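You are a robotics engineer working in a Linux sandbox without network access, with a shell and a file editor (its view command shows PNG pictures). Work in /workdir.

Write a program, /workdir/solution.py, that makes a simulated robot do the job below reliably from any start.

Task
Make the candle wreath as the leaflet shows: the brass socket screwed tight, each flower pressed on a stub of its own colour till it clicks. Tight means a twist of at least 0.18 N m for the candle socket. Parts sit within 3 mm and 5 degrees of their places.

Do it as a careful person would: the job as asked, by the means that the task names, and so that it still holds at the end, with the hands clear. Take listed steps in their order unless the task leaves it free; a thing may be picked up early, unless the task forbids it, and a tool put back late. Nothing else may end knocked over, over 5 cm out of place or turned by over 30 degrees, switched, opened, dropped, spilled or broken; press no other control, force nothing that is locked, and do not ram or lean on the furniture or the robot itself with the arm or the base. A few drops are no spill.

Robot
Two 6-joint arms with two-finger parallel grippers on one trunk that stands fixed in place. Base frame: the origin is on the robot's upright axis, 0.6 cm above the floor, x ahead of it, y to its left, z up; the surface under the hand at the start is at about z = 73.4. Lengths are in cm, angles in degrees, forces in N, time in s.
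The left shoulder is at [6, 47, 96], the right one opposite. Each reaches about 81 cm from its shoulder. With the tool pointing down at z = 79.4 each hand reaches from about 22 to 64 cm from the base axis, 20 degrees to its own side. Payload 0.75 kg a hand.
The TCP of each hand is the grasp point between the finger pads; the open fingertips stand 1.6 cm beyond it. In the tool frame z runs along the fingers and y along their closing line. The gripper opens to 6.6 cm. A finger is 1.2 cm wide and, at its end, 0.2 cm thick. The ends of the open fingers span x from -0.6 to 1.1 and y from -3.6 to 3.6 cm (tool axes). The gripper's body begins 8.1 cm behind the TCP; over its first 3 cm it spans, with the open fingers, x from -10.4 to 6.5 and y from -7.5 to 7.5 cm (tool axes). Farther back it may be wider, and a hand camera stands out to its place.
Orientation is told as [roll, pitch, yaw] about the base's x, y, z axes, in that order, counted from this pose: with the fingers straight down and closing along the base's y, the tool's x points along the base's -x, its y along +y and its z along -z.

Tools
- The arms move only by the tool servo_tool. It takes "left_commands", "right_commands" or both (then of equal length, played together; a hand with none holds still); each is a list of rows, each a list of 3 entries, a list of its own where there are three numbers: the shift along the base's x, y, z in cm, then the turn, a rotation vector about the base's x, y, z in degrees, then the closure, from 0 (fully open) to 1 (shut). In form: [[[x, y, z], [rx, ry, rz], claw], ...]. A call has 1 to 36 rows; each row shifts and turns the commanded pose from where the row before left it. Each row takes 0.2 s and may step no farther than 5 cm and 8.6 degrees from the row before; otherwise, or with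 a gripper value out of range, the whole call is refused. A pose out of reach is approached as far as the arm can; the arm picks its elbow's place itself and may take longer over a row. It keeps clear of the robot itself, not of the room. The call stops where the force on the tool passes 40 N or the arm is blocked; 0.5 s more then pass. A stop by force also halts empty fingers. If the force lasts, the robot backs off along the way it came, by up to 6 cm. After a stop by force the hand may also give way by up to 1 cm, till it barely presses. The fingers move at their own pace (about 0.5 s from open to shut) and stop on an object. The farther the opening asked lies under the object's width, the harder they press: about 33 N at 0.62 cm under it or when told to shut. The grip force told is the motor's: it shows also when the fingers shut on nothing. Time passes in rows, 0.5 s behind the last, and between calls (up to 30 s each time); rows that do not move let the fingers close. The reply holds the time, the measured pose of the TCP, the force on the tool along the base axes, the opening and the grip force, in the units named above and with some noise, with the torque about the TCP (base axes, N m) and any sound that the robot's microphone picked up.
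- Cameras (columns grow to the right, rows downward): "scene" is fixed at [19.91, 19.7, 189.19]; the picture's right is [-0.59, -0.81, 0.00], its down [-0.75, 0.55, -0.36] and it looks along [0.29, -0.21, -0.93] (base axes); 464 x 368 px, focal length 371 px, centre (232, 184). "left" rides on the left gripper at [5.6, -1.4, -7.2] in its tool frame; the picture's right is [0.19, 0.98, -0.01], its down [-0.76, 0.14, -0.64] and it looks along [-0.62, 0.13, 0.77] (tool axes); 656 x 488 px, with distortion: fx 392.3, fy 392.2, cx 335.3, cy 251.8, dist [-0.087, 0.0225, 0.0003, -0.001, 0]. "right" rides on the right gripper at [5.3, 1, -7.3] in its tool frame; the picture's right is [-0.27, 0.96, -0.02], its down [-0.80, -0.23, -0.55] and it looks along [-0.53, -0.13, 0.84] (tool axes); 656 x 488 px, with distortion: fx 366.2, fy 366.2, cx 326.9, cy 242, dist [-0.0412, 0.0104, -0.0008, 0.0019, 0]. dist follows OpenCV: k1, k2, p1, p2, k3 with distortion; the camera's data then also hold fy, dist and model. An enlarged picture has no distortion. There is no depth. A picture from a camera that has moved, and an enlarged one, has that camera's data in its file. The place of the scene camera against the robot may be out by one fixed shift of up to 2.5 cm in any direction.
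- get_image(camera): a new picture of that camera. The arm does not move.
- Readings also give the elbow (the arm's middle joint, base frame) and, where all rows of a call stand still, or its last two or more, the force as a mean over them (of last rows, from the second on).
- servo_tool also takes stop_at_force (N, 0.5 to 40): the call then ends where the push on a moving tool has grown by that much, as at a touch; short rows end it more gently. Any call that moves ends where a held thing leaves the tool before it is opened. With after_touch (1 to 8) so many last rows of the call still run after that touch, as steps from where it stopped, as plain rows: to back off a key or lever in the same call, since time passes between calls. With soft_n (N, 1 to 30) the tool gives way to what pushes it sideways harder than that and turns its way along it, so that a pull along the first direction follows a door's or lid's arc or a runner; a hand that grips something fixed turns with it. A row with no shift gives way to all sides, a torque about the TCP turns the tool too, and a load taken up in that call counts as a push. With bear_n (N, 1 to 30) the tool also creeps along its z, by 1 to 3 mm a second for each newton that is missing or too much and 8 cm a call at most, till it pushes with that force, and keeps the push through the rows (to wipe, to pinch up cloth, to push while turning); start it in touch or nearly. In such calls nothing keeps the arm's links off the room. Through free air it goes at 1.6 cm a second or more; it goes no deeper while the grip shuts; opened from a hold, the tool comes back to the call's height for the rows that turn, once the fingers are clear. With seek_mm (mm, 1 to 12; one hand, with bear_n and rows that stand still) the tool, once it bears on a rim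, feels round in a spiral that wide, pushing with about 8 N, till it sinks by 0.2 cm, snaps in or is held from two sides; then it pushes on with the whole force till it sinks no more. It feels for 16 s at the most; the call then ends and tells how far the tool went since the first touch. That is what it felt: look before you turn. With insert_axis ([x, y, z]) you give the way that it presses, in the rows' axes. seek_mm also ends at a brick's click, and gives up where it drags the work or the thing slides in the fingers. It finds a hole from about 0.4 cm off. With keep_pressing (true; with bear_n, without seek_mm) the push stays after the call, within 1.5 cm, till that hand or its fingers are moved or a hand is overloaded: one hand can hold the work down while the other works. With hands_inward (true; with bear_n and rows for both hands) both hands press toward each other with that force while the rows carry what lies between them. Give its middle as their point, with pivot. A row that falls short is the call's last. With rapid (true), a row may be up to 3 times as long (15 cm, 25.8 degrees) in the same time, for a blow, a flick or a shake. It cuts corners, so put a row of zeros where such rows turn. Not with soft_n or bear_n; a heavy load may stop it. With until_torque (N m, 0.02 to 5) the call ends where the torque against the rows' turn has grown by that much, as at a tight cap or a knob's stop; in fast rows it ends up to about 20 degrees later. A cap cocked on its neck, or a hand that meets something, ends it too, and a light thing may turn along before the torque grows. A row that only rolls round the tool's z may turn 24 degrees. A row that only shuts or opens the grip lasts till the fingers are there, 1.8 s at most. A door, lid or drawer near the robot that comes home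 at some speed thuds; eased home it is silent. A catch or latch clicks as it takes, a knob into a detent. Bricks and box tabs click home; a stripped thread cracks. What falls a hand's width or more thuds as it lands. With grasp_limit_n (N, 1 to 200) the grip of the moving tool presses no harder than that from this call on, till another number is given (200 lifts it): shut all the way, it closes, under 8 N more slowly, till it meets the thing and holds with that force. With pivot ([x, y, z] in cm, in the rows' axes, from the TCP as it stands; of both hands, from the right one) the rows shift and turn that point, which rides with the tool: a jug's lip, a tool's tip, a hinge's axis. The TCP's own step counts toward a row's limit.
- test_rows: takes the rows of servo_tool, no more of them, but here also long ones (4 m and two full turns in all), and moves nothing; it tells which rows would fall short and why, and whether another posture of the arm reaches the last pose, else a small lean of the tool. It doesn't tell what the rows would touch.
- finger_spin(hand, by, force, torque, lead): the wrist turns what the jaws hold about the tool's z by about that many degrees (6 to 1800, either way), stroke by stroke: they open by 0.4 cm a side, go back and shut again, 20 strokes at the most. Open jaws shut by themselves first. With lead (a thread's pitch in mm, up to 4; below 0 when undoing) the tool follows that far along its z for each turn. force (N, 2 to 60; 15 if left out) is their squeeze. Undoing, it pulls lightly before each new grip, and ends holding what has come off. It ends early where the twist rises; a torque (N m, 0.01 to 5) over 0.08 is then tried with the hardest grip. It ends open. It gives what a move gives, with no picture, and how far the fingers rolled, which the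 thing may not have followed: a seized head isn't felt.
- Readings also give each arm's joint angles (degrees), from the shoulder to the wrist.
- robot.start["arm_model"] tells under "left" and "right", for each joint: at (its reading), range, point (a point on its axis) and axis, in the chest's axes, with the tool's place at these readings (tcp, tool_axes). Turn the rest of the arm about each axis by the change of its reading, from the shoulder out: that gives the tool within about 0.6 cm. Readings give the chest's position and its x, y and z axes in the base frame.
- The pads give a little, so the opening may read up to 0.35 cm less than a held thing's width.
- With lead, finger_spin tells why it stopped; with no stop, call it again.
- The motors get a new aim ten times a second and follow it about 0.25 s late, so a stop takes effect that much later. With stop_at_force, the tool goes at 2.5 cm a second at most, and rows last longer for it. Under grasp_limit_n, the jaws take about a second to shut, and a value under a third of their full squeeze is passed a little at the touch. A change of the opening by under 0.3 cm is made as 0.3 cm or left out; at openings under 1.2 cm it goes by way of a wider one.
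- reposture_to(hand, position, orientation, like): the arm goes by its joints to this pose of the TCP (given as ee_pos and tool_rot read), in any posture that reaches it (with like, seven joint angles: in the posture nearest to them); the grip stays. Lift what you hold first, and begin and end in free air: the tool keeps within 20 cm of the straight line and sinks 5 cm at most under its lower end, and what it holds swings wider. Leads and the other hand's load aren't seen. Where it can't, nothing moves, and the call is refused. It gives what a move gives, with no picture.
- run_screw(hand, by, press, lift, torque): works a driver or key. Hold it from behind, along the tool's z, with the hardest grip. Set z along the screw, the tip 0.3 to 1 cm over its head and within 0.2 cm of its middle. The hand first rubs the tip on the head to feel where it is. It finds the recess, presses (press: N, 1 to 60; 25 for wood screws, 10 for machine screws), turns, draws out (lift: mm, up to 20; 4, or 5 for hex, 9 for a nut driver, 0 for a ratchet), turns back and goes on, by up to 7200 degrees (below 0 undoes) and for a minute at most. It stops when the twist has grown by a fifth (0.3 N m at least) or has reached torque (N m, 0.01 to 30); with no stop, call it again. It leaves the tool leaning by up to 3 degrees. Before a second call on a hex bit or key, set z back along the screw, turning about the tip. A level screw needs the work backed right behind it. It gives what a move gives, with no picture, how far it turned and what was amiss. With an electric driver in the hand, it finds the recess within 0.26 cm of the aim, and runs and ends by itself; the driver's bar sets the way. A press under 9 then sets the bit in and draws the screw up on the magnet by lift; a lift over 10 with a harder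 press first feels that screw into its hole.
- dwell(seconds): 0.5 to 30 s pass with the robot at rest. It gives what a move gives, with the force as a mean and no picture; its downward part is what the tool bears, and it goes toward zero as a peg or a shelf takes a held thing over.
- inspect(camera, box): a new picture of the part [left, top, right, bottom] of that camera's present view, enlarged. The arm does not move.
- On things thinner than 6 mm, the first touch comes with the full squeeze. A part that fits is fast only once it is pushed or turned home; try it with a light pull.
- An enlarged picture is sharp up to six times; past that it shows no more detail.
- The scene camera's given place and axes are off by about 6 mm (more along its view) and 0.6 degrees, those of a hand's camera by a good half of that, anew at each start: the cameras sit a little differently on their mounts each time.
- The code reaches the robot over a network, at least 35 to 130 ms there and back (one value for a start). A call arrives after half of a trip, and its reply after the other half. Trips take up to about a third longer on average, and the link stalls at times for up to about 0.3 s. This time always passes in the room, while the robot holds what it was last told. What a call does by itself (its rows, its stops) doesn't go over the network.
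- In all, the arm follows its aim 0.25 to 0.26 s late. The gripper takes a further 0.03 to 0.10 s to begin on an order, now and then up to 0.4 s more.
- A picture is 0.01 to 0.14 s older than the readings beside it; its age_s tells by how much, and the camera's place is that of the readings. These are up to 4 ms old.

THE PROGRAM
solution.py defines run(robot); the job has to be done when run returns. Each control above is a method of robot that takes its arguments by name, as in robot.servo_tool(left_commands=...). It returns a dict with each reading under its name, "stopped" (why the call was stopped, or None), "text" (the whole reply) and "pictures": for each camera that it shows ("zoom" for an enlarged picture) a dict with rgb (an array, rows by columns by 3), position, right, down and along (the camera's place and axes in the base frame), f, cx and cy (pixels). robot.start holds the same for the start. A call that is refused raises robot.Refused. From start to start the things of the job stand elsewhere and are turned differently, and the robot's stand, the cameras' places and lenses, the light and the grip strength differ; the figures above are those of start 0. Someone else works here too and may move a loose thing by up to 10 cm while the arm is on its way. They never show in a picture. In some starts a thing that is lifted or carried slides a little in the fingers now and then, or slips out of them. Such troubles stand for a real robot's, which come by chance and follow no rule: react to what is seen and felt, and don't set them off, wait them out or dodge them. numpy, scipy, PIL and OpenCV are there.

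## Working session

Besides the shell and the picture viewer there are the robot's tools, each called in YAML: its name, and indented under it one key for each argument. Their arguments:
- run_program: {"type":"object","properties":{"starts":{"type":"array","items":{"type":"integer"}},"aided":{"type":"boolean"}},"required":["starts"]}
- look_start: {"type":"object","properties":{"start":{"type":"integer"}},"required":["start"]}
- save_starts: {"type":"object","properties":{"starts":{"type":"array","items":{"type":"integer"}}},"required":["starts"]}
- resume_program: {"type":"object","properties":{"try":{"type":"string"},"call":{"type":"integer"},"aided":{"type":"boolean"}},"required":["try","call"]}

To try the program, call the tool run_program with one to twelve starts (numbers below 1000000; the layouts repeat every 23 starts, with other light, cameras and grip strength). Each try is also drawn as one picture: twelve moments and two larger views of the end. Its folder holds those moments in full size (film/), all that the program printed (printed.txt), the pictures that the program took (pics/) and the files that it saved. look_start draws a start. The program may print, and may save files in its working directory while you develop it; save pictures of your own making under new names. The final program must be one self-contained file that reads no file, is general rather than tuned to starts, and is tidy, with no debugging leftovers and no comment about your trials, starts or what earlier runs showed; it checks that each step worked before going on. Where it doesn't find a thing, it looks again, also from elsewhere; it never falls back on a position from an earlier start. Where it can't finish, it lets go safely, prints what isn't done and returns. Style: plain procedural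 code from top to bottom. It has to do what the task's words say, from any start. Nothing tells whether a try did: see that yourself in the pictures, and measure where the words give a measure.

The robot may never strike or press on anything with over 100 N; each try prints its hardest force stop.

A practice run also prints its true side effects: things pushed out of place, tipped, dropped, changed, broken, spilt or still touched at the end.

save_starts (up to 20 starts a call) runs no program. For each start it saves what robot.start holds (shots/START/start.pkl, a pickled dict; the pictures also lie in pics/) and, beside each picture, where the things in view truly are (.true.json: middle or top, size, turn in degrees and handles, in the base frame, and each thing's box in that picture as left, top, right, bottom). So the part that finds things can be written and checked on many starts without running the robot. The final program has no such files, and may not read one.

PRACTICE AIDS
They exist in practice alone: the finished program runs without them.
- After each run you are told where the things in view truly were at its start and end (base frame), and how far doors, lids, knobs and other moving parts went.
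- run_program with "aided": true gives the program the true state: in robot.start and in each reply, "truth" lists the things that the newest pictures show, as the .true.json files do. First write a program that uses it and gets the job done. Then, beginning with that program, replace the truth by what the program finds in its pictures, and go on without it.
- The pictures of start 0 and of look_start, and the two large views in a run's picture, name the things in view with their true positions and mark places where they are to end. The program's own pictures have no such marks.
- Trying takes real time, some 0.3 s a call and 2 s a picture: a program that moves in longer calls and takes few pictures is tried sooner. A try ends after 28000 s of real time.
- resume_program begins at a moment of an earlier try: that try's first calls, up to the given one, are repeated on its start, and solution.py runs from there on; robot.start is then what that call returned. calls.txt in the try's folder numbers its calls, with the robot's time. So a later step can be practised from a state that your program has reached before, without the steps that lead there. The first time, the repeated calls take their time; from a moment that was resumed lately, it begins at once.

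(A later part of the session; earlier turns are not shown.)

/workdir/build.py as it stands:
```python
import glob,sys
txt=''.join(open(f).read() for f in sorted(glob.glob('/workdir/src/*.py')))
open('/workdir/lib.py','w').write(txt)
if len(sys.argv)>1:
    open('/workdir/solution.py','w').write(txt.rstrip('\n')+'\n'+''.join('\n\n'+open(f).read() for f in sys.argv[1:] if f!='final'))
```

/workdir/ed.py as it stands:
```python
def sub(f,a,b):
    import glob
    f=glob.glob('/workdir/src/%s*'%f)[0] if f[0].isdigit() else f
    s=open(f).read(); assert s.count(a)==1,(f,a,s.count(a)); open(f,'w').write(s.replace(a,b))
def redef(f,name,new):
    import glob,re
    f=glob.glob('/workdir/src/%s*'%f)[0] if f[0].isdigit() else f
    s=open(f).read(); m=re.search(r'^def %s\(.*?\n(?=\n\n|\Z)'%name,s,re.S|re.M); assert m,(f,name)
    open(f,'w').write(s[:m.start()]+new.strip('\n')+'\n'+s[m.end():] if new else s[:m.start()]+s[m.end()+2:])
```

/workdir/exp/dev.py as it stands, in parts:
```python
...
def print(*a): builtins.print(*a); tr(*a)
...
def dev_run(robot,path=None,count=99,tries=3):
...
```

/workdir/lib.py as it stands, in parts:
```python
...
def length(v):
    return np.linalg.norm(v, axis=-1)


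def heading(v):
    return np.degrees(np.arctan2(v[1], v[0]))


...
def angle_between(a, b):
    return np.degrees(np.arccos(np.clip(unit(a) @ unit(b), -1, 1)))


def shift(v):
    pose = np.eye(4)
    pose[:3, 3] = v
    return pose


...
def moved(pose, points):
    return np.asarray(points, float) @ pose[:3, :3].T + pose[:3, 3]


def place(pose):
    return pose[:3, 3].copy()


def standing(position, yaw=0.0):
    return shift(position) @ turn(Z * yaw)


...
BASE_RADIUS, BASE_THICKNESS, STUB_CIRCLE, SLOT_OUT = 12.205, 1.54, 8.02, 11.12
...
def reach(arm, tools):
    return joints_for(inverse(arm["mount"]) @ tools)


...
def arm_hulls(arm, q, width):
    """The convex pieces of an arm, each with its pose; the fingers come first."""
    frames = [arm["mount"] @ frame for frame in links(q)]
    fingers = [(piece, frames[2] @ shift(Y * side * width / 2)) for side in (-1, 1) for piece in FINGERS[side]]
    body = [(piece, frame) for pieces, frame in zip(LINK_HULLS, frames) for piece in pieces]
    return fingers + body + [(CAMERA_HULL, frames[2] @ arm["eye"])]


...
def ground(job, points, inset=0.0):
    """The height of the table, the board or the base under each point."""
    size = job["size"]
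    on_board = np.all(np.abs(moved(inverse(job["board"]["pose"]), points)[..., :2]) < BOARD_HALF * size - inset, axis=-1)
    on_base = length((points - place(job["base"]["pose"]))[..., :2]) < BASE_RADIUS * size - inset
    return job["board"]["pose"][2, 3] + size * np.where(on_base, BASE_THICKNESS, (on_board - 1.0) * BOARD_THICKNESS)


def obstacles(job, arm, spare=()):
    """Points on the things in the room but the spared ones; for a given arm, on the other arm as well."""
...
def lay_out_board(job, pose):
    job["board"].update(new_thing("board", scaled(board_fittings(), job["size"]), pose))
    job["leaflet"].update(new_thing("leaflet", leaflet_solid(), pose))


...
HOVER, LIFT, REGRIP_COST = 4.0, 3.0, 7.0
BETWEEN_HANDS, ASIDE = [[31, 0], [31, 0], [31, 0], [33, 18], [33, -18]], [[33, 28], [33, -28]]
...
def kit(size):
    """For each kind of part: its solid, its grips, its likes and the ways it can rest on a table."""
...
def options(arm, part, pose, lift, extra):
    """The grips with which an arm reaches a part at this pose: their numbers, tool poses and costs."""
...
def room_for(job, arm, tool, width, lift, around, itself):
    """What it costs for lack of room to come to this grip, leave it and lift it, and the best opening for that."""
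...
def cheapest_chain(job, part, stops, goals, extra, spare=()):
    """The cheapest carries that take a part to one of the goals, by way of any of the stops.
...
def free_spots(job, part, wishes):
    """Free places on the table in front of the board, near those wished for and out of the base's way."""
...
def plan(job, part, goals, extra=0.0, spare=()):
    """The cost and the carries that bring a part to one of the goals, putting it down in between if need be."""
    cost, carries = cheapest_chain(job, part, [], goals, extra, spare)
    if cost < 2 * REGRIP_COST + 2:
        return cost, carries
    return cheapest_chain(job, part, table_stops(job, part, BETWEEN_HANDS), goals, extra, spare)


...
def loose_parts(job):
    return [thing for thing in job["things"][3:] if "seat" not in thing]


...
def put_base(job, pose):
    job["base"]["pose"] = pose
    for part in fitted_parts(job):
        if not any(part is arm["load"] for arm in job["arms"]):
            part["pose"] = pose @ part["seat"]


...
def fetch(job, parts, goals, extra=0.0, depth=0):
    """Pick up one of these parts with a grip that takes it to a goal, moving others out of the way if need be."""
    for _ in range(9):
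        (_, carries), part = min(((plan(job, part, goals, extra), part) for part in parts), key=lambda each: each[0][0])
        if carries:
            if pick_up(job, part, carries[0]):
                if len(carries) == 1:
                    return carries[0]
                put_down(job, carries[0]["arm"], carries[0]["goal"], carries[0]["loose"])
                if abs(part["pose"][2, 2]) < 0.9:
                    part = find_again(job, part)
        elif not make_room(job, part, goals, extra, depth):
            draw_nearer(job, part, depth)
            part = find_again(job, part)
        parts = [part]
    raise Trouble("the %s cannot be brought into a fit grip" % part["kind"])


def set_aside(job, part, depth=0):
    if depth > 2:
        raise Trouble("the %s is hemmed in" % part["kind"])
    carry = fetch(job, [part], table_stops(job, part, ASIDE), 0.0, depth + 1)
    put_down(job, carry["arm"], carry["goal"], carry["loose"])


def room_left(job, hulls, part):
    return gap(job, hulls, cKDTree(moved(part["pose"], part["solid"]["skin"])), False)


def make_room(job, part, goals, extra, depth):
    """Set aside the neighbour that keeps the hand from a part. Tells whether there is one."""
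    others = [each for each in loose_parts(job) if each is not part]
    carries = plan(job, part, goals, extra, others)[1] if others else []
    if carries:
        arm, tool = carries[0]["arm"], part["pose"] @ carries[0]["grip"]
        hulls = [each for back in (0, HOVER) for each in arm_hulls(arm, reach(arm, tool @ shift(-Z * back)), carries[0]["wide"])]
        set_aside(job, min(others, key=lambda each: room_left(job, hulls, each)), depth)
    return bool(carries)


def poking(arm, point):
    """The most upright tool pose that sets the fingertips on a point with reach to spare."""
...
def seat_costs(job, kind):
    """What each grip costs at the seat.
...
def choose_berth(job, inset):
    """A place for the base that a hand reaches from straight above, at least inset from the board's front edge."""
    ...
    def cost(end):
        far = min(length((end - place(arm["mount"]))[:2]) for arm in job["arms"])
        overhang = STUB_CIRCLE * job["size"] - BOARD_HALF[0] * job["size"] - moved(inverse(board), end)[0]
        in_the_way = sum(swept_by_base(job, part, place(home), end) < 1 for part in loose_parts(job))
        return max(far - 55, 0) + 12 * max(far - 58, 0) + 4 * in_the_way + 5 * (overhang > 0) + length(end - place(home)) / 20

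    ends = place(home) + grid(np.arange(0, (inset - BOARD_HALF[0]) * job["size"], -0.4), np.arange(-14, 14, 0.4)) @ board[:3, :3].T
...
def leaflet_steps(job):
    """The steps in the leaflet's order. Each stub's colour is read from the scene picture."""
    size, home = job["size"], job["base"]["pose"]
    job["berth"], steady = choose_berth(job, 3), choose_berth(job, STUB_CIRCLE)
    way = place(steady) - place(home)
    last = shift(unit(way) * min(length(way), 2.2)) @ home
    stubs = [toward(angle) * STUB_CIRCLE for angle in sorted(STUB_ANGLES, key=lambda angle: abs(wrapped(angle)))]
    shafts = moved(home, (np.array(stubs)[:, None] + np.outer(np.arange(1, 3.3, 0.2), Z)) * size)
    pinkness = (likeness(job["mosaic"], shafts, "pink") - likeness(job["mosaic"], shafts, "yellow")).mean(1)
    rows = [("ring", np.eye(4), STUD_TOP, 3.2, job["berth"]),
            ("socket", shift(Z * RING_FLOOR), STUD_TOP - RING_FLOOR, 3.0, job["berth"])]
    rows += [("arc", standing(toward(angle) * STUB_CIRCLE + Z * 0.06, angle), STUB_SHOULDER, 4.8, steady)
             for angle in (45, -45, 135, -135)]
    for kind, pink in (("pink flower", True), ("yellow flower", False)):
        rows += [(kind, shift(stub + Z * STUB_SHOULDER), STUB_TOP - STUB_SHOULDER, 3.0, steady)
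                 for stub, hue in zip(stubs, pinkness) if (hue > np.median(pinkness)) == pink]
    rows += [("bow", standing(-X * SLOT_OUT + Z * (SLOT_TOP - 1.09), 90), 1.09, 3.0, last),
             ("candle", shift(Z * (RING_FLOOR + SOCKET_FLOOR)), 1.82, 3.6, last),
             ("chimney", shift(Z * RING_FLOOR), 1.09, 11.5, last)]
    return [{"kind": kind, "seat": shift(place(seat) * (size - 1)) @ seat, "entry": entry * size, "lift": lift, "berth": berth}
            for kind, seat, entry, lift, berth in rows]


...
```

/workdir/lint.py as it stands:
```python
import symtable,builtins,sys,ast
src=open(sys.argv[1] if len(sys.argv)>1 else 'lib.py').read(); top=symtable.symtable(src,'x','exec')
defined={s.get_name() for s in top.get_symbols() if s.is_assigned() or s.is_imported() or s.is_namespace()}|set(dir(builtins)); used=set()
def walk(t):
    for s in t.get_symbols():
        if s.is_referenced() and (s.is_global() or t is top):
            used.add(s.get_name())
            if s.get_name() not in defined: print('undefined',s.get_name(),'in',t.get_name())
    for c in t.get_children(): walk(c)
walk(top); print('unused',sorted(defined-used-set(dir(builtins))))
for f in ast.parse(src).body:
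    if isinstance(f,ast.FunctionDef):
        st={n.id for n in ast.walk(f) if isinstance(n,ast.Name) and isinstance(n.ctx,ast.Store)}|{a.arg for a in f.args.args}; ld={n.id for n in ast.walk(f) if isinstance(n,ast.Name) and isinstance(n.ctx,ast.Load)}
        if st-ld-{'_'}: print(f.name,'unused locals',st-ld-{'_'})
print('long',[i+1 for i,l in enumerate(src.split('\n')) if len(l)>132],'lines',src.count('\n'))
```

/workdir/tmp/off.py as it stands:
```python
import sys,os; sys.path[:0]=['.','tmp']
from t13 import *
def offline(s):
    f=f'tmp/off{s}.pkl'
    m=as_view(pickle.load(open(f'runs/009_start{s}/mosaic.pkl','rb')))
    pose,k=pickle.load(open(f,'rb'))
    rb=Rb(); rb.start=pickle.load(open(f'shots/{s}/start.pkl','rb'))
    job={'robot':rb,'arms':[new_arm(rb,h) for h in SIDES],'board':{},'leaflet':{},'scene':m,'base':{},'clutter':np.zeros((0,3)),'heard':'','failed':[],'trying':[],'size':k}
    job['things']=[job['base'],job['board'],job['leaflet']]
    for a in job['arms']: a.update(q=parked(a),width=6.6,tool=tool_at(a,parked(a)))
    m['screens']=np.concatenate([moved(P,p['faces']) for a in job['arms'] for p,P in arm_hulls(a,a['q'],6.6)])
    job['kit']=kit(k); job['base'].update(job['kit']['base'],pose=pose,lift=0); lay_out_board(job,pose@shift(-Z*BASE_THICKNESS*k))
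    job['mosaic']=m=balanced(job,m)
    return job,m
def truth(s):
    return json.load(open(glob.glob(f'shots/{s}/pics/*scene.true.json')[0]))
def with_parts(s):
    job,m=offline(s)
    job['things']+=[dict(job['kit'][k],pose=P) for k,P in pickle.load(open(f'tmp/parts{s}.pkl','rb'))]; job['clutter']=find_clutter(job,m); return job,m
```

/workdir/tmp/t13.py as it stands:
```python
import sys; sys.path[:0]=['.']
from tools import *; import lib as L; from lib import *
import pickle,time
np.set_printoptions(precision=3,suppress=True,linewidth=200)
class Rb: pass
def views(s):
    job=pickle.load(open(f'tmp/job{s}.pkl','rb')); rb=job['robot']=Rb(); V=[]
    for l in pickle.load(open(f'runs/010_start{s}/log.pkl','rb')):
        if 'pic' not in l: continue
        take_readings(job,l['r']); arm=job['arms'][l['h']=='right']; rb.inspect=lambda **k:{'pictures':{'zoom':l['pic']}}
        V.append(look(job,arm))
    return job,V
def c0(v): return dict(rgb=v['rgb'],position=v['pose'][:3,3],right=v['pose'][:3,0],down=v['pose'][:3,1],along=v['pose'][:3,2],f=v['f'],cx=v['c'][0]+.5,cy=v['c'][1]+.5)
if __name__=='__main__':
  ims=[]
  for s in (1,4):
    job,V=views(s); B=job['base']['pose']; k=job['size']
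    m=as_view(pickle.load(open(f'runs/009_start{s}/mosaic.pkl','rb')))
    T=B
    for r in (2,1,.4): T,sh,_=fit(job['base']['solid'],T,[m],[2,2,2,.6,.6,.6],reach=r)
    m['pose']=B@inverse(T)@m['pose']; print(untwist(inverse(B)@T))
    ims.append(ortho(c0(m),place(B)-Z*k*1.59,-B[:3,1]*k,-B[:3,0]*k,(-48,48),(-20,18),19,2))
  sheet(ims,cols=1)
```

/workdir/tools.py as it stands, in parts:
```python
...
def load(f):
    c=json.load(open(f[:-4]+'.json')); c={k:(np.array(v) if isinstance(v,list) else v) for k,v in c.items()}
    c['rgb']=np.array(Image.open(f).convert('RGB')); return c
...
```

```bash
cd /workdir && grep -A9 "layout 11" tmp/o2.txt | cut -c1-200; cat > tmp/t43.py <<'E'
from off import *
for s in range(12):
    job,m=with_parts(s); steps=leaflet_steps(job); o=[]
    job['things']=job['things'][:3]
    for st in steps:
        put_base(job,st['berth']); P=st['berth']@st['seat']; p=dict(job['kit'][st['kind']],pose=P,lift=st['lift'])
        c,ch=cheapest_chain(job,p,[],[(P,st['lift'],0)],seat_costs(job,st['kind']))
        o.append(st['kind'][:2]+'%.0f'%(c-7)); p['seat']=st['seat']; job['things'].append(p)
    print(s,'%.2f'%job['size'],' '.join(o))
E
python3 tmp/t43.py
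```

```text
== layout 11 size 0.94 [60.408  6.288 76.3  ] [array([-10.5,   7.8]), array([-7. ,  5.3])] far 54.9
  slide L[66 24][e43 l30 o2.0]>ar[e106 l30 o5.4]  L[59  6][e48 l15 o2.0]>ba[e96 l15 o5.0]  
   ring   L[34 39][e127 l8 o1.1]>ri[e58 l7 o1.1]  2s
   socket L[60 33][e58 l0 o2.0]>so[e61 l0 o2.0]  0s
  slide L[49 14][e87 l0 o2.0]>ba[e72 l0 o5.0]  
   arc    L[28 25][e125 l8 o2.0]>ar[e44 l8 o2.0]  1s
   arc    DRAG[l43 b-42 5.6] DRAG[l28 b-82 6.0] DRAG[l26 b-82 6.0] DRAG[l25 b-2 6.0] L[61 54][e59 l0 o2.0]>pi[e125 l0 o5.6]  DRAG[l20 b-2 6.0] DRAG[l20 b-21 6.0] DRAG[l20 b-41 6.0] DRAG[l20 b-62 6.0] 
   arc    L[44 64][e105 l0 o2.0]>ar[e74 l0 o2.0]  0s
   arc    R[ 77 -33][e41 l30 o2.0]>ar[e50 l30 o5.4]  L[30 -6][e49 l8 o2.0]>ar[e51 l8 o2.0]  0s
   pink f L[55 51][e97 l23 o2.0]>pi[e60 l23 o2.0]  1s
0 0.96 ri2 so1 ar0 ar3 ar1 ar1 pi1 pi1 pi1 pi1 ye1 ye1 ye1 ye1 bo3 ca1 ch1
1 0.99 ri1 so1 ar1 ar6 ar1 ar0 pi1 pi1 pi1 pi1 ye2 ye1 ye1 ye1 bo2 ca1 ch1
2 0.99 ri1 so1 ar5 ar0 ar0 ar1 pi1 pi1 pi1 pi2 ye1 ye1 ye2 ye1 bo2 ca0 ch0
3 1.00 ri2 so1 ar0 ar8 ar1 ar0 pi1 pi1 pi1 pi1 ye1 ye1 ye1 ye2 bo2 ca1 ch1
4 0.96 ri2 so1 ar5 ar0 ar0 ar1 pi1 pi1 pi1 pi2 ye1 ye1 ye2 ye1 bo2 ca0 ch0
5 0.95 ri2 so1 ar0 ar6 ar1 ar0 pi1 pi1 pi2 pi1 ye1 ye1 ye1 ye2 bo2 ca0 ch1
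6 0.97 ri1 so1 ar0 ar2 ar1 ar1 pi1 pi1 pi1 pi1 ye1 ye1 ye1 ye1 bo2 ca1 ch1
7 0.92 ri2 so1 ar5 ar0 ar0 ar1 pi1 pi1 pi1 pi2 ye1 ye1 ye2 ye1 bo2 ca0 ch0
8 1.00 ri1 so1 ar0 ar6 ar1 ar0 pi1 pi1 pi2 pi1 ye1 ye1 ye1 ye2 bo2 ca1 ch1
9 0.98 ri1 so1 ar5 ar0 ar0 ar1 pi1 pi1 pi1 pi2 ye1 ye1 ye2 ye1 bo2 ca0 ch0
10 0.98 ri1 so1 ar0 ar6 ar1 ar0 pi1 pi1 pi2 pi1 ye1 ye1 ye1 ye2 bo2 ca0 ch0
11 0.94 ri2 so1 ar0 ar11 ar1 ar1 pi1 pi1 pi1 pi1 ye1 ye1 ye1 ye1 bo2 ca1 ch1
```

```bash
cd /workdir && cat > tmp/t44.py <<'E'
from off import *
job,m=with_parts(11); steps=leaflet_steps(job)
arcs=[p for p in loose_parts(job) if p['kind']=='arc']
job['things']=[t for t in job['things'] if t['kind'] not in('ring','socket','arc')]
for st in steps[:3]:
    put_base(job,st['berth']); P=st['berth']@st['seat']; job['things'].append(dict(job['kit'][st['kind']],pose=P,seat=st['seat']))
st=steps[3]; P=st['berth']@st['seat']; p=dict(arcs[0],pose=standing([40,60,ground(job,np.zeros(3))],0))
print(free_spots(job,p,BETWEEN_HANDS))
for a in job['arms']:
    g,T,c=options(a,p,P,st['lift'],0)
    for i in np.argsort(c)[:6]: print(a['hand'],g[i],c[i].round(1),reach(a,T[i]).round(0),angle_between(T[i][:3,2],-Z).round(0),p['poor'][g[i]],room_for(job,a,T[i],p['widths'][g[i]],4.8,obstacles(job,None,[p]),cKDTree(moved(P,p['solid']['skin']))))
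print(plan(job,p,[(P,4.8,0)])[0])
E
python3 tmp/t44.py
```

```text
[array([29.   , -1.   , 73.864]), array([28.   ,  4.   , 73.864]), array([30.   , -6.   , 73.864]), array([28.   , 24.   , 73.864]), array([ 33.   , -18.   ,  73.864])]
right 12 3.3 [  53.   68.   40.  -39.   39. -122.] 45.0 2.5600000000000005 (inf, 6.6)
right 15 3.5 [ 53.  67.  47. -56.  33.  75.] 52.0 2.5600000000000005 (inf, 6.6)
right 14 3.8 [  54.   66.   49.  -58.   32. -103.] 52.0 2.5600000000000005 (inf, 6.6)
right 16 5.0 [ 54.  66.  54. -81.  31. -81.] 60.0 2.5600000000000005 (inf, 6.6)
right 17 5.1 [ 54.  66.  53. -79.  31.  97.] 60.0 2.5600000000000005 (inf, 6.6)
right 18 6.1 [  55.   68.   56. -100.   34.  -62.] 67.0 2.5600000000000005 (inf, 6.6)
inf
```

```bash
cd /workdir && cat > tmp/e6.py <<'E'
import sys; sys.path.insert(0,'/workdir')
from ed import *
sub('90','''STUB_SHOULDER, 4.8, steady)
             for angle in (45, -45, 135, -135)]''','''STUB_SHOULDER, 4.8, berth)
             for angle, berth in ((45, job["berth"]), (-45, job["berth"]), (135, steady), (-135, steady))]''')
redef('70','make_room','''
def make_room(job, part, goals, extra, depth):
    """Set aside the neighbour that keeps the hand from a part or from its goal. Tells whether there is one."""
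    others = [each for each in loose_parts(job) if each is not part]
    carries = plan(job, part, goals, extra, others)[1] if others else []
    if carries:
        ends = [(carries[0], part["pose"], "wide"), (carries[-1], carries[-1]["goal"], "loose")]
        hulls = [each for carry, pose, width in ends for back in (0, HOVER)
                 for each in arm_hulls(carry["arm"], reach(carry["arm"], pose @ carry["grip"] @ shift(-Z * back)), carry[width])]
        set_aside(job, min(others, key=lambda each: room_left(job, hulls, each)), depth)
    return bool(carries)
''')
E
python3 tmp/e6.py; python3 build.py; python3 lint.py; cat > tmp/t45.py <<'E'
from off import *
for s in range(12):
    P,k=pickle.load(open(f'tmp/off{s}.pkl','rb')); print(place(P)[:2].round(0),round(heading(P[:3,0])),end='; ')
print()
rng=np.random.default_rng(int(sys.argv[1])); job,m=offline(0)
for n in range(22):
    k=job['size']=rng.uniform(.91,1.02); job['kit']=kit(k); P=standing([rng.uniform(55,63),rng.uniform(-12,10),76.3+rng.uniform(-.6,1.2)],rng.uniform(-8,8))
    job['things']=job['things'][:3]; job['base'].update(job['kit']['base'],pose=P,lift=0); lay_out_board(job,P@shift(-Z*BASE_THICKNESS*k))
    steps=leaflet_steps(job); o=[]; E=standing([.8,0,0],rng.uniform(-5,5))
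    for st in steps:
        put_base(job,st['berth']@E); Q=st['berth']@E@st['seat']; p=dict(job['kit'][st['kind']],pose=Q,lift=st['lift'])
        c,ch=cheapest_chain(job,p,[],[(Q,st['lift'],0)],seat_costs(job,st['kind']))
        o.append(st['kind'][:2]+'%.0f'%(c-7) if c>10.5 else '.'); p['seat']=st['seat']; job['things'].append(p)
    print('%.2f'%k,place(P)[:2].round(0),round(heading(P[:3,0])),[(place(steps[i]['berth'])-place(P))[:2].round(0).tolist() for i in (0,5)],''.join(o))
E
export OMP_NUM_THREADS=1; timeout 550 python3 tmp/t45.py 1
```

```text
unused ['run']
long [] lines 2059
[55.  1.] 3; [62.  8.] -6; [ 53. -11.] -5; [57.  3.] -2; [ 53. -11.] -1; [55.  6.] 0; [54. -1.] 1; [53. -9.] 6; [55.  5.] 0; [ 53. -10.] -2; [56.  9.] 2; [60.  6.] 6; 
0.97 [63. -9.] -3 [[-12.0, -3.0], [-7.0, -3.0]] ..ar9..............
1.00 [58.  0.] 4 [[-12.0, 10.0], [-7.0, 6.0]] .................
0.95 [61. -5.] -6 [[-11.0, -2.0], [-7.0, -3.0]] .so12ar5..............
0.93 [57.  5.] 0 [[-6.0, 6.0], [-6.0, 6.0]] ...ar9.............
1.02 [61. -0.] -5 [[-11.0, 12.0], [-6.0, 7.0]] ...ar6...pi4........ch5
0.97 [56.  2.] 2 [[-9.0, 8.0], [-7.0, 6.0]] ...ar4.............
0.91 [59. -2.] 2 [[-11.0, 10.0], [-6.0, -3.0]] ...ar4.............
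0.98 [57.  6.] 0 [[-7.0, 6.0], [-7.0, 6.0]] ...ar7.............
0.93 [62.  3.] -5 [[-10.0, 11.0], [-6.0, 7.0]] ...ar7.............
0.93 [56.  7.] 6 [[-7.0, 5.0], [-7.0, 5.0]] ...ar7.............
0.94 [55.  2.] 5 [[-7.0, 5.0], [-7.0, 5.0]] ...ar4.............
0.93 [60.  6.] -6 [[-10.0, 8.0], [-6.0, 7.0]] ...ar5.............
1.01 [58.  1.] 3 [[-12.0, 9.0], [-7.0, 6.0]] ...ar5.............
1.00 [62.  3.] 4 [[-13.0, 10.0], [-7.0, 6.0]] ...ar6............ch4
1.00 [56.  6.] -2 [[-7.0, 7.0], [-7.0, 7.0]] ...ar5.............
0.99 [56. -3.] -4 [[-11.0, 12.0], [-7.0, -3.0]] .................
0.92 [60. -4.] 2 [[-11.0, -4.0], [-6.0, -3.0]] .so10ar4..............
1.01 [60.  6.] 1 [[-10.0, 9.0], [-7.0, 6.0]] ...ar5.............
1.02 [57. -6.] -4 [[-7.0, -3.0], [-7.0, -3.0]] ..ar4..............
0.99 [56. -4.] 3 [[-11.0, -4.0], [-7.0, -4.0]] .................
0.97 [62.  4.] -1 [[-11.0, 11.0], [-7.0, 6.0]] ...ar5.............
0.92 [57. -6.] -3 [[-11.0, -3.0], [-7.0, -3.0]] ..ar4..............
```

```bash
cd /workdir && cat > tmp/t46.py <<'E'
from off import *
job,m=offline(0); k=job['size']=float(sys.argv[1]); job['kit']=kit(k); job['base'].update(job['kit']['base'],pose=standing([57,0,76.3]),lift=0); lay_out_board(job,job['base']['pose']@shift(-Z*BASE_THICKNESS*k)); steps=leaflet_steps(job)
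ys=range(0,25,4); print('size',k,'y',list(ys),' socket | far arc yaw-7 | far arc yaw+7 | far flower')
for x in range(43,58,2):
    o=[]
    for idx,yaw in(((1,),0),((3,),-7),((3,),7),((6,7,10,11),0)):
      for y in ys:
        B=standing([x,y,76.3],yaw); w=0
        for i in idx:
            job['things']=job['things'][:3]+[dict(job['kit'][s['kind']],seat=s['seat']) for s in steps[:i]]; put_base(job,B); st=steps[i]; Q=B@st['seat']
            w=max(w,cheapest_chain(job,dict(job['kit'][st['kind']],pose=Q,lift=st['lift']),[],[(Q,st['lift'],0)],seat_costs(job,st['kind']))[0]-7)
        o.append('%3.0f'%w)
      o.append(' |')
    print(x,''.join(o),flush=True)
E
export OMP_NUM_THREADS=1; (timeout 550 python3 tmp/t46.py .92 > tmp/o1.txt 2>&1 & timeout 550 python3 tmp/t46.py 1.0 >tmp/o2.txt 2>&1; wait); cat tmp/o1.txt tmp/o2.txt
```

```text
size 0.92 y [0, 4, 8, 12, 16, 20, 24]  socket | far arc yaw-7 | far arc yaw+7 | far flower
43 inf  1  1  1  1  1  1 |  1  1  2  2  1  1  1 |  1  2  3  2  1  1  1 |  1  1  1  2  2  2  2 |
45 inf  1  0  1  1  1  1 |  1  2  3  3  1  1  1 |  1  2  3  3  1  1  1 |  1  1  1  2  2  2  2 |
47 inf  8  1  1  1  1  1 |  1  2  3  4  2  1  1 |  2  3  4  5  2  1  1 |  1  1  1  1  2  2  2 |
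49 infinf  1  1  1  1  1 |  2  3  4  5  2  1  1 |  2  3  4  6  4  2  1 |  1  2  1  1  1  2  2 |
51 infinf 10  1  1  1  1 |  2  3  5  6  3  2  1 |  3  4  7  9  6  3  1 |  2  3  2  1  1  1  2 |
53 infinfinf  2  1  1  1 |  3  4  9  7  5  2  2 |  3  4  8 11  7  5  2 |  3  3  2  2  1  1  1 |
55 infinfinfinf  1  1  1 |  3  5 10  8  6  3  2 |  4  7 10inf  9  6  4 |  4  6  3  2  1  1  1 |
57 infinfinfinf 12  1  1 |  4  8 11 10  7  5  3 |  5  8 10inf 11  7  5 |  5  8  5  3  2  1  1 |
size 1.0 y [0, 4, 8, 12, 16, 20, 24]  socket | far arc yaw-7 | far arc yaw+7 | far flower
43 inf  1  1  1  1  1  1 |  0  1  1  1  1  1  1 |  1  1  2  2  1  1  1 |  1  1  1  2  2  2  2 |
45 inf  1  0  1  1  1  1 |  0  1  2  2  1  1  1 |  1  1  2  3  1  1  1 |  1  1  1  2  2  2  2 |
47 inf  8  1  1  1  1  1 |  1  1  2  4  1  1  1 |  1  2  3  5  2  1  1 |  1  1  1  1  2  2  2 |
49 infinf  1  1  1  1  1 |  1  2  3  5  2  1  1 |  1  2  3  6  4  2  1 |  1  2  1  1  1  2  2 |
51 infinf 10  1  1  1  1 |  1  2  4  6  3  2  1 |  2  3  6  9  6  3  1 |  2  2  1  1  1  1  1 |
53 infinfinf  2  1  1  1 |  2  3  8  6  5  2  1 |  2  3  7 10  7  4  2 |  2  4  3  2  1  1  1 |
55 infinfinfinf  1  1  1 |  2  4  9  8  6  3  2 |  3  6  8inf  9  6  4 |  4  6  3  2  2  1  1 |
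57 infinfinfinf 13  1  1 |  3  8 10  9  6  5  3 |  4  7  9infinf  7  5 |  5  9  6  3  2  2  1 |
```

```bash
cd /workdir && cat > tmp/e7.py <<'E'
import sys; sys.path.insert(0,'/workdir')
from ed import *
sub('90','''        return max(far - 55, 0) + 12 * max(far - 58, 0) + 4 * in_the_way + 5 * (overhang > 0) + length(end - place(home)) / 20
''','''        excess = np.maximum([far - 55, far - 57.5, end[0] - 48, overhang - 5], 0) @ [1, 12, 1.5, 3]
        return excess + 4 * in_the_way + 5 * (overhang > 0) + length(end - place(home)) / 20
''')
sub('90','choose_berth(job, 3)','choose_berth(job, 2)')
E
python3 tmp/e7.py; cat > exp/r1.py <<'E'
LIMIT=1500
def run(robot): dev_run(robot,'/workdir/runs/027_start34/s8.pkl',2)
E
python3 build.py exp/dev.py exp/trace.py exp/r1.py; python3 lint.py
```

```text
unused ['run']
long [] lines 2060
```

resume_program:
  try: "027_start34"
  call: 622

```text
start 34: the program ran to its end; ended at 1020 s after 0 calls; force stops 0; side effects: none; picture: runs/028_start34/film.png
truly, at the start (base frame, cm): leafy arc middle [74.5, 37.6, 75.7], turned 102.0 degrees; leafy arc middle [63.2, 23.8, 76.7], turned 42.0 degrees; leafy arc middle [69.1, -11.3, 76.7], turned 109.0 degrees; leafy arc middle [74.0, -31.7, 76.7], turned -124.0 degrees; brass drip ring middle [31.9, 38.4, 75.3], turned -138.0 degrees; battery candle middle [42.3, -10.3, 78.4], turned -165.0 degrees; clear chimney middle [49.0, -19.0, 80.6], turned -111.0 degrees; purple bow middle [56.2, 44.8, 76.3], turned 159.0 degrees; pink silk flower middle [51.7, 50.4, 76.2], turned 95.0 degrees; yellow silk flower middle [40.7, 1.4, 76.2], turned -56.0 degrees; pink silk flower middle [42.9, 44.3, 77.2], turned -124.0 degrees; yellow silk flower middle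 [51.1, -28.1, 77.2], turned -162.0 degrees; pink silk flower middle [61.3, -11.7, 77.2], turned -61.0 degrees; yellow silk flower middle [42.2, 32.3, 77.2], turned -8.0 degrees; pink silk flower middle [57.8, 53.2, 76.2], turned 180.0 degrees; yellow silk flower middle [58.5, -38.6, 76.2], turned 117.0 degrees
truly, at the end (base frame, cm): leafy arc middle [45.5, 15.4, 78.2], turned 49.0 degrees; leafy arc middle [54.8, 16.1, 78.2], turned -41.0 degrees; leafy arc middle [46.2, 6.0, 78.2], turned 139.0 degrees; leafy arc middle [55.5, 6.7, 78.2], turned -129.0 degrees; brass drip ring middle [50.5, 11.1, 77.8], turned -73.0 degrees; battery candle middle [42.3, -10.3, 78.4], turned -165.0 degrees; clear chimney middle [49.0, -19.0, 80.6], turned -110.0 degrees; purple bow middle [56.1, 44.8, 76.3], turned 159.0 degrees; pink silk flower middle [53.8, 4.5, 80.8], turned -5.0 degrees; yellow silk flower middle [40.7, 1.4, 76.2], turned -56.0 degrees; pink silk flower middle [42.8, 44.3, 77.2], turned -123.0 degrees; yellow silk flower middle [51.1, -28.1, 77.2], turned -162.0 degrees; pink silk flower middle [33.4, -27.9, 76.2], turned -152.0 degrees; yellow silk flower middle [42.2, 32.3, 77.2], turned -8.0 degrees; pink silk flower middle [57.1, 14.4, 80.8], turned 107.0 degrees; yellow silk flower middle [58.5, -38.6, 76.2], turned 117.0 degrees
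"solution.py", line 770, in travel
    bend(job, arm)
    ~~~~^^^^^^^^^^
  File "solution.py", line 674, in bend
    take_readings(job, job["robot"].reposture_to(hand=hand, position=place(SHOULDERS[hand] @ tool).tolist(),
                       ~~~~~~~~~~~~~~~~~~~~~~~~~^^^^^^^^^^^^^^^^^^^^^^^^^^^^^^^^^^^^^^^^^^^^^^^^^^^^^^^^^^^^
                                                 orientation=orientation.tolist(), like=like.tolist()))
                                                 ^^^^^^^^^^^^^^^^^^^^^^^^^^^^^^^^^^^^^^^^^^^^^^^^^^^^^
  File "solution.py", line 2072, in f
    if time.time()-T0>LIMIT: raise KeyboardInterrupt
                             ^^^^^^^^^^^^^^^^^^^^^^^
KeyboardInterrupt

1526s cpu 2 mem 146
```

```bash
cd /workdir && ls && cat exp/r1.py && cat exp/full.py && wc -l src/*
```

```text
build.py
ed.py
ent.py
exp
lib.py
lint.py
pic.py
pics
runs
shots
show.py
sock.py
solution.py
src
src_v1
start0
tmp
tools.py
tv.sh
LIMIT=1500
def run(robot): dev_run(robot,'/workdir/runs/027_start34/s8.pkl',2)
LIMIT=7000
def run(robot): dev_run(robot,tries=3)
   102 src/10_geometry.py
    89 src/20_solids.py
   103 src/25_models.py
   173 src/30_vision.py
   224 src/40_arms.py
   154 src/45_room.py
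   152 src/50_calibration.py
   169 src/60_grips.py
   170 src/62_finding.py
    83 src/65_watching.py
   288 src/70_handling.py
   225 src/80_fitting.py
   128 src/90_main.py
  2060 total
```

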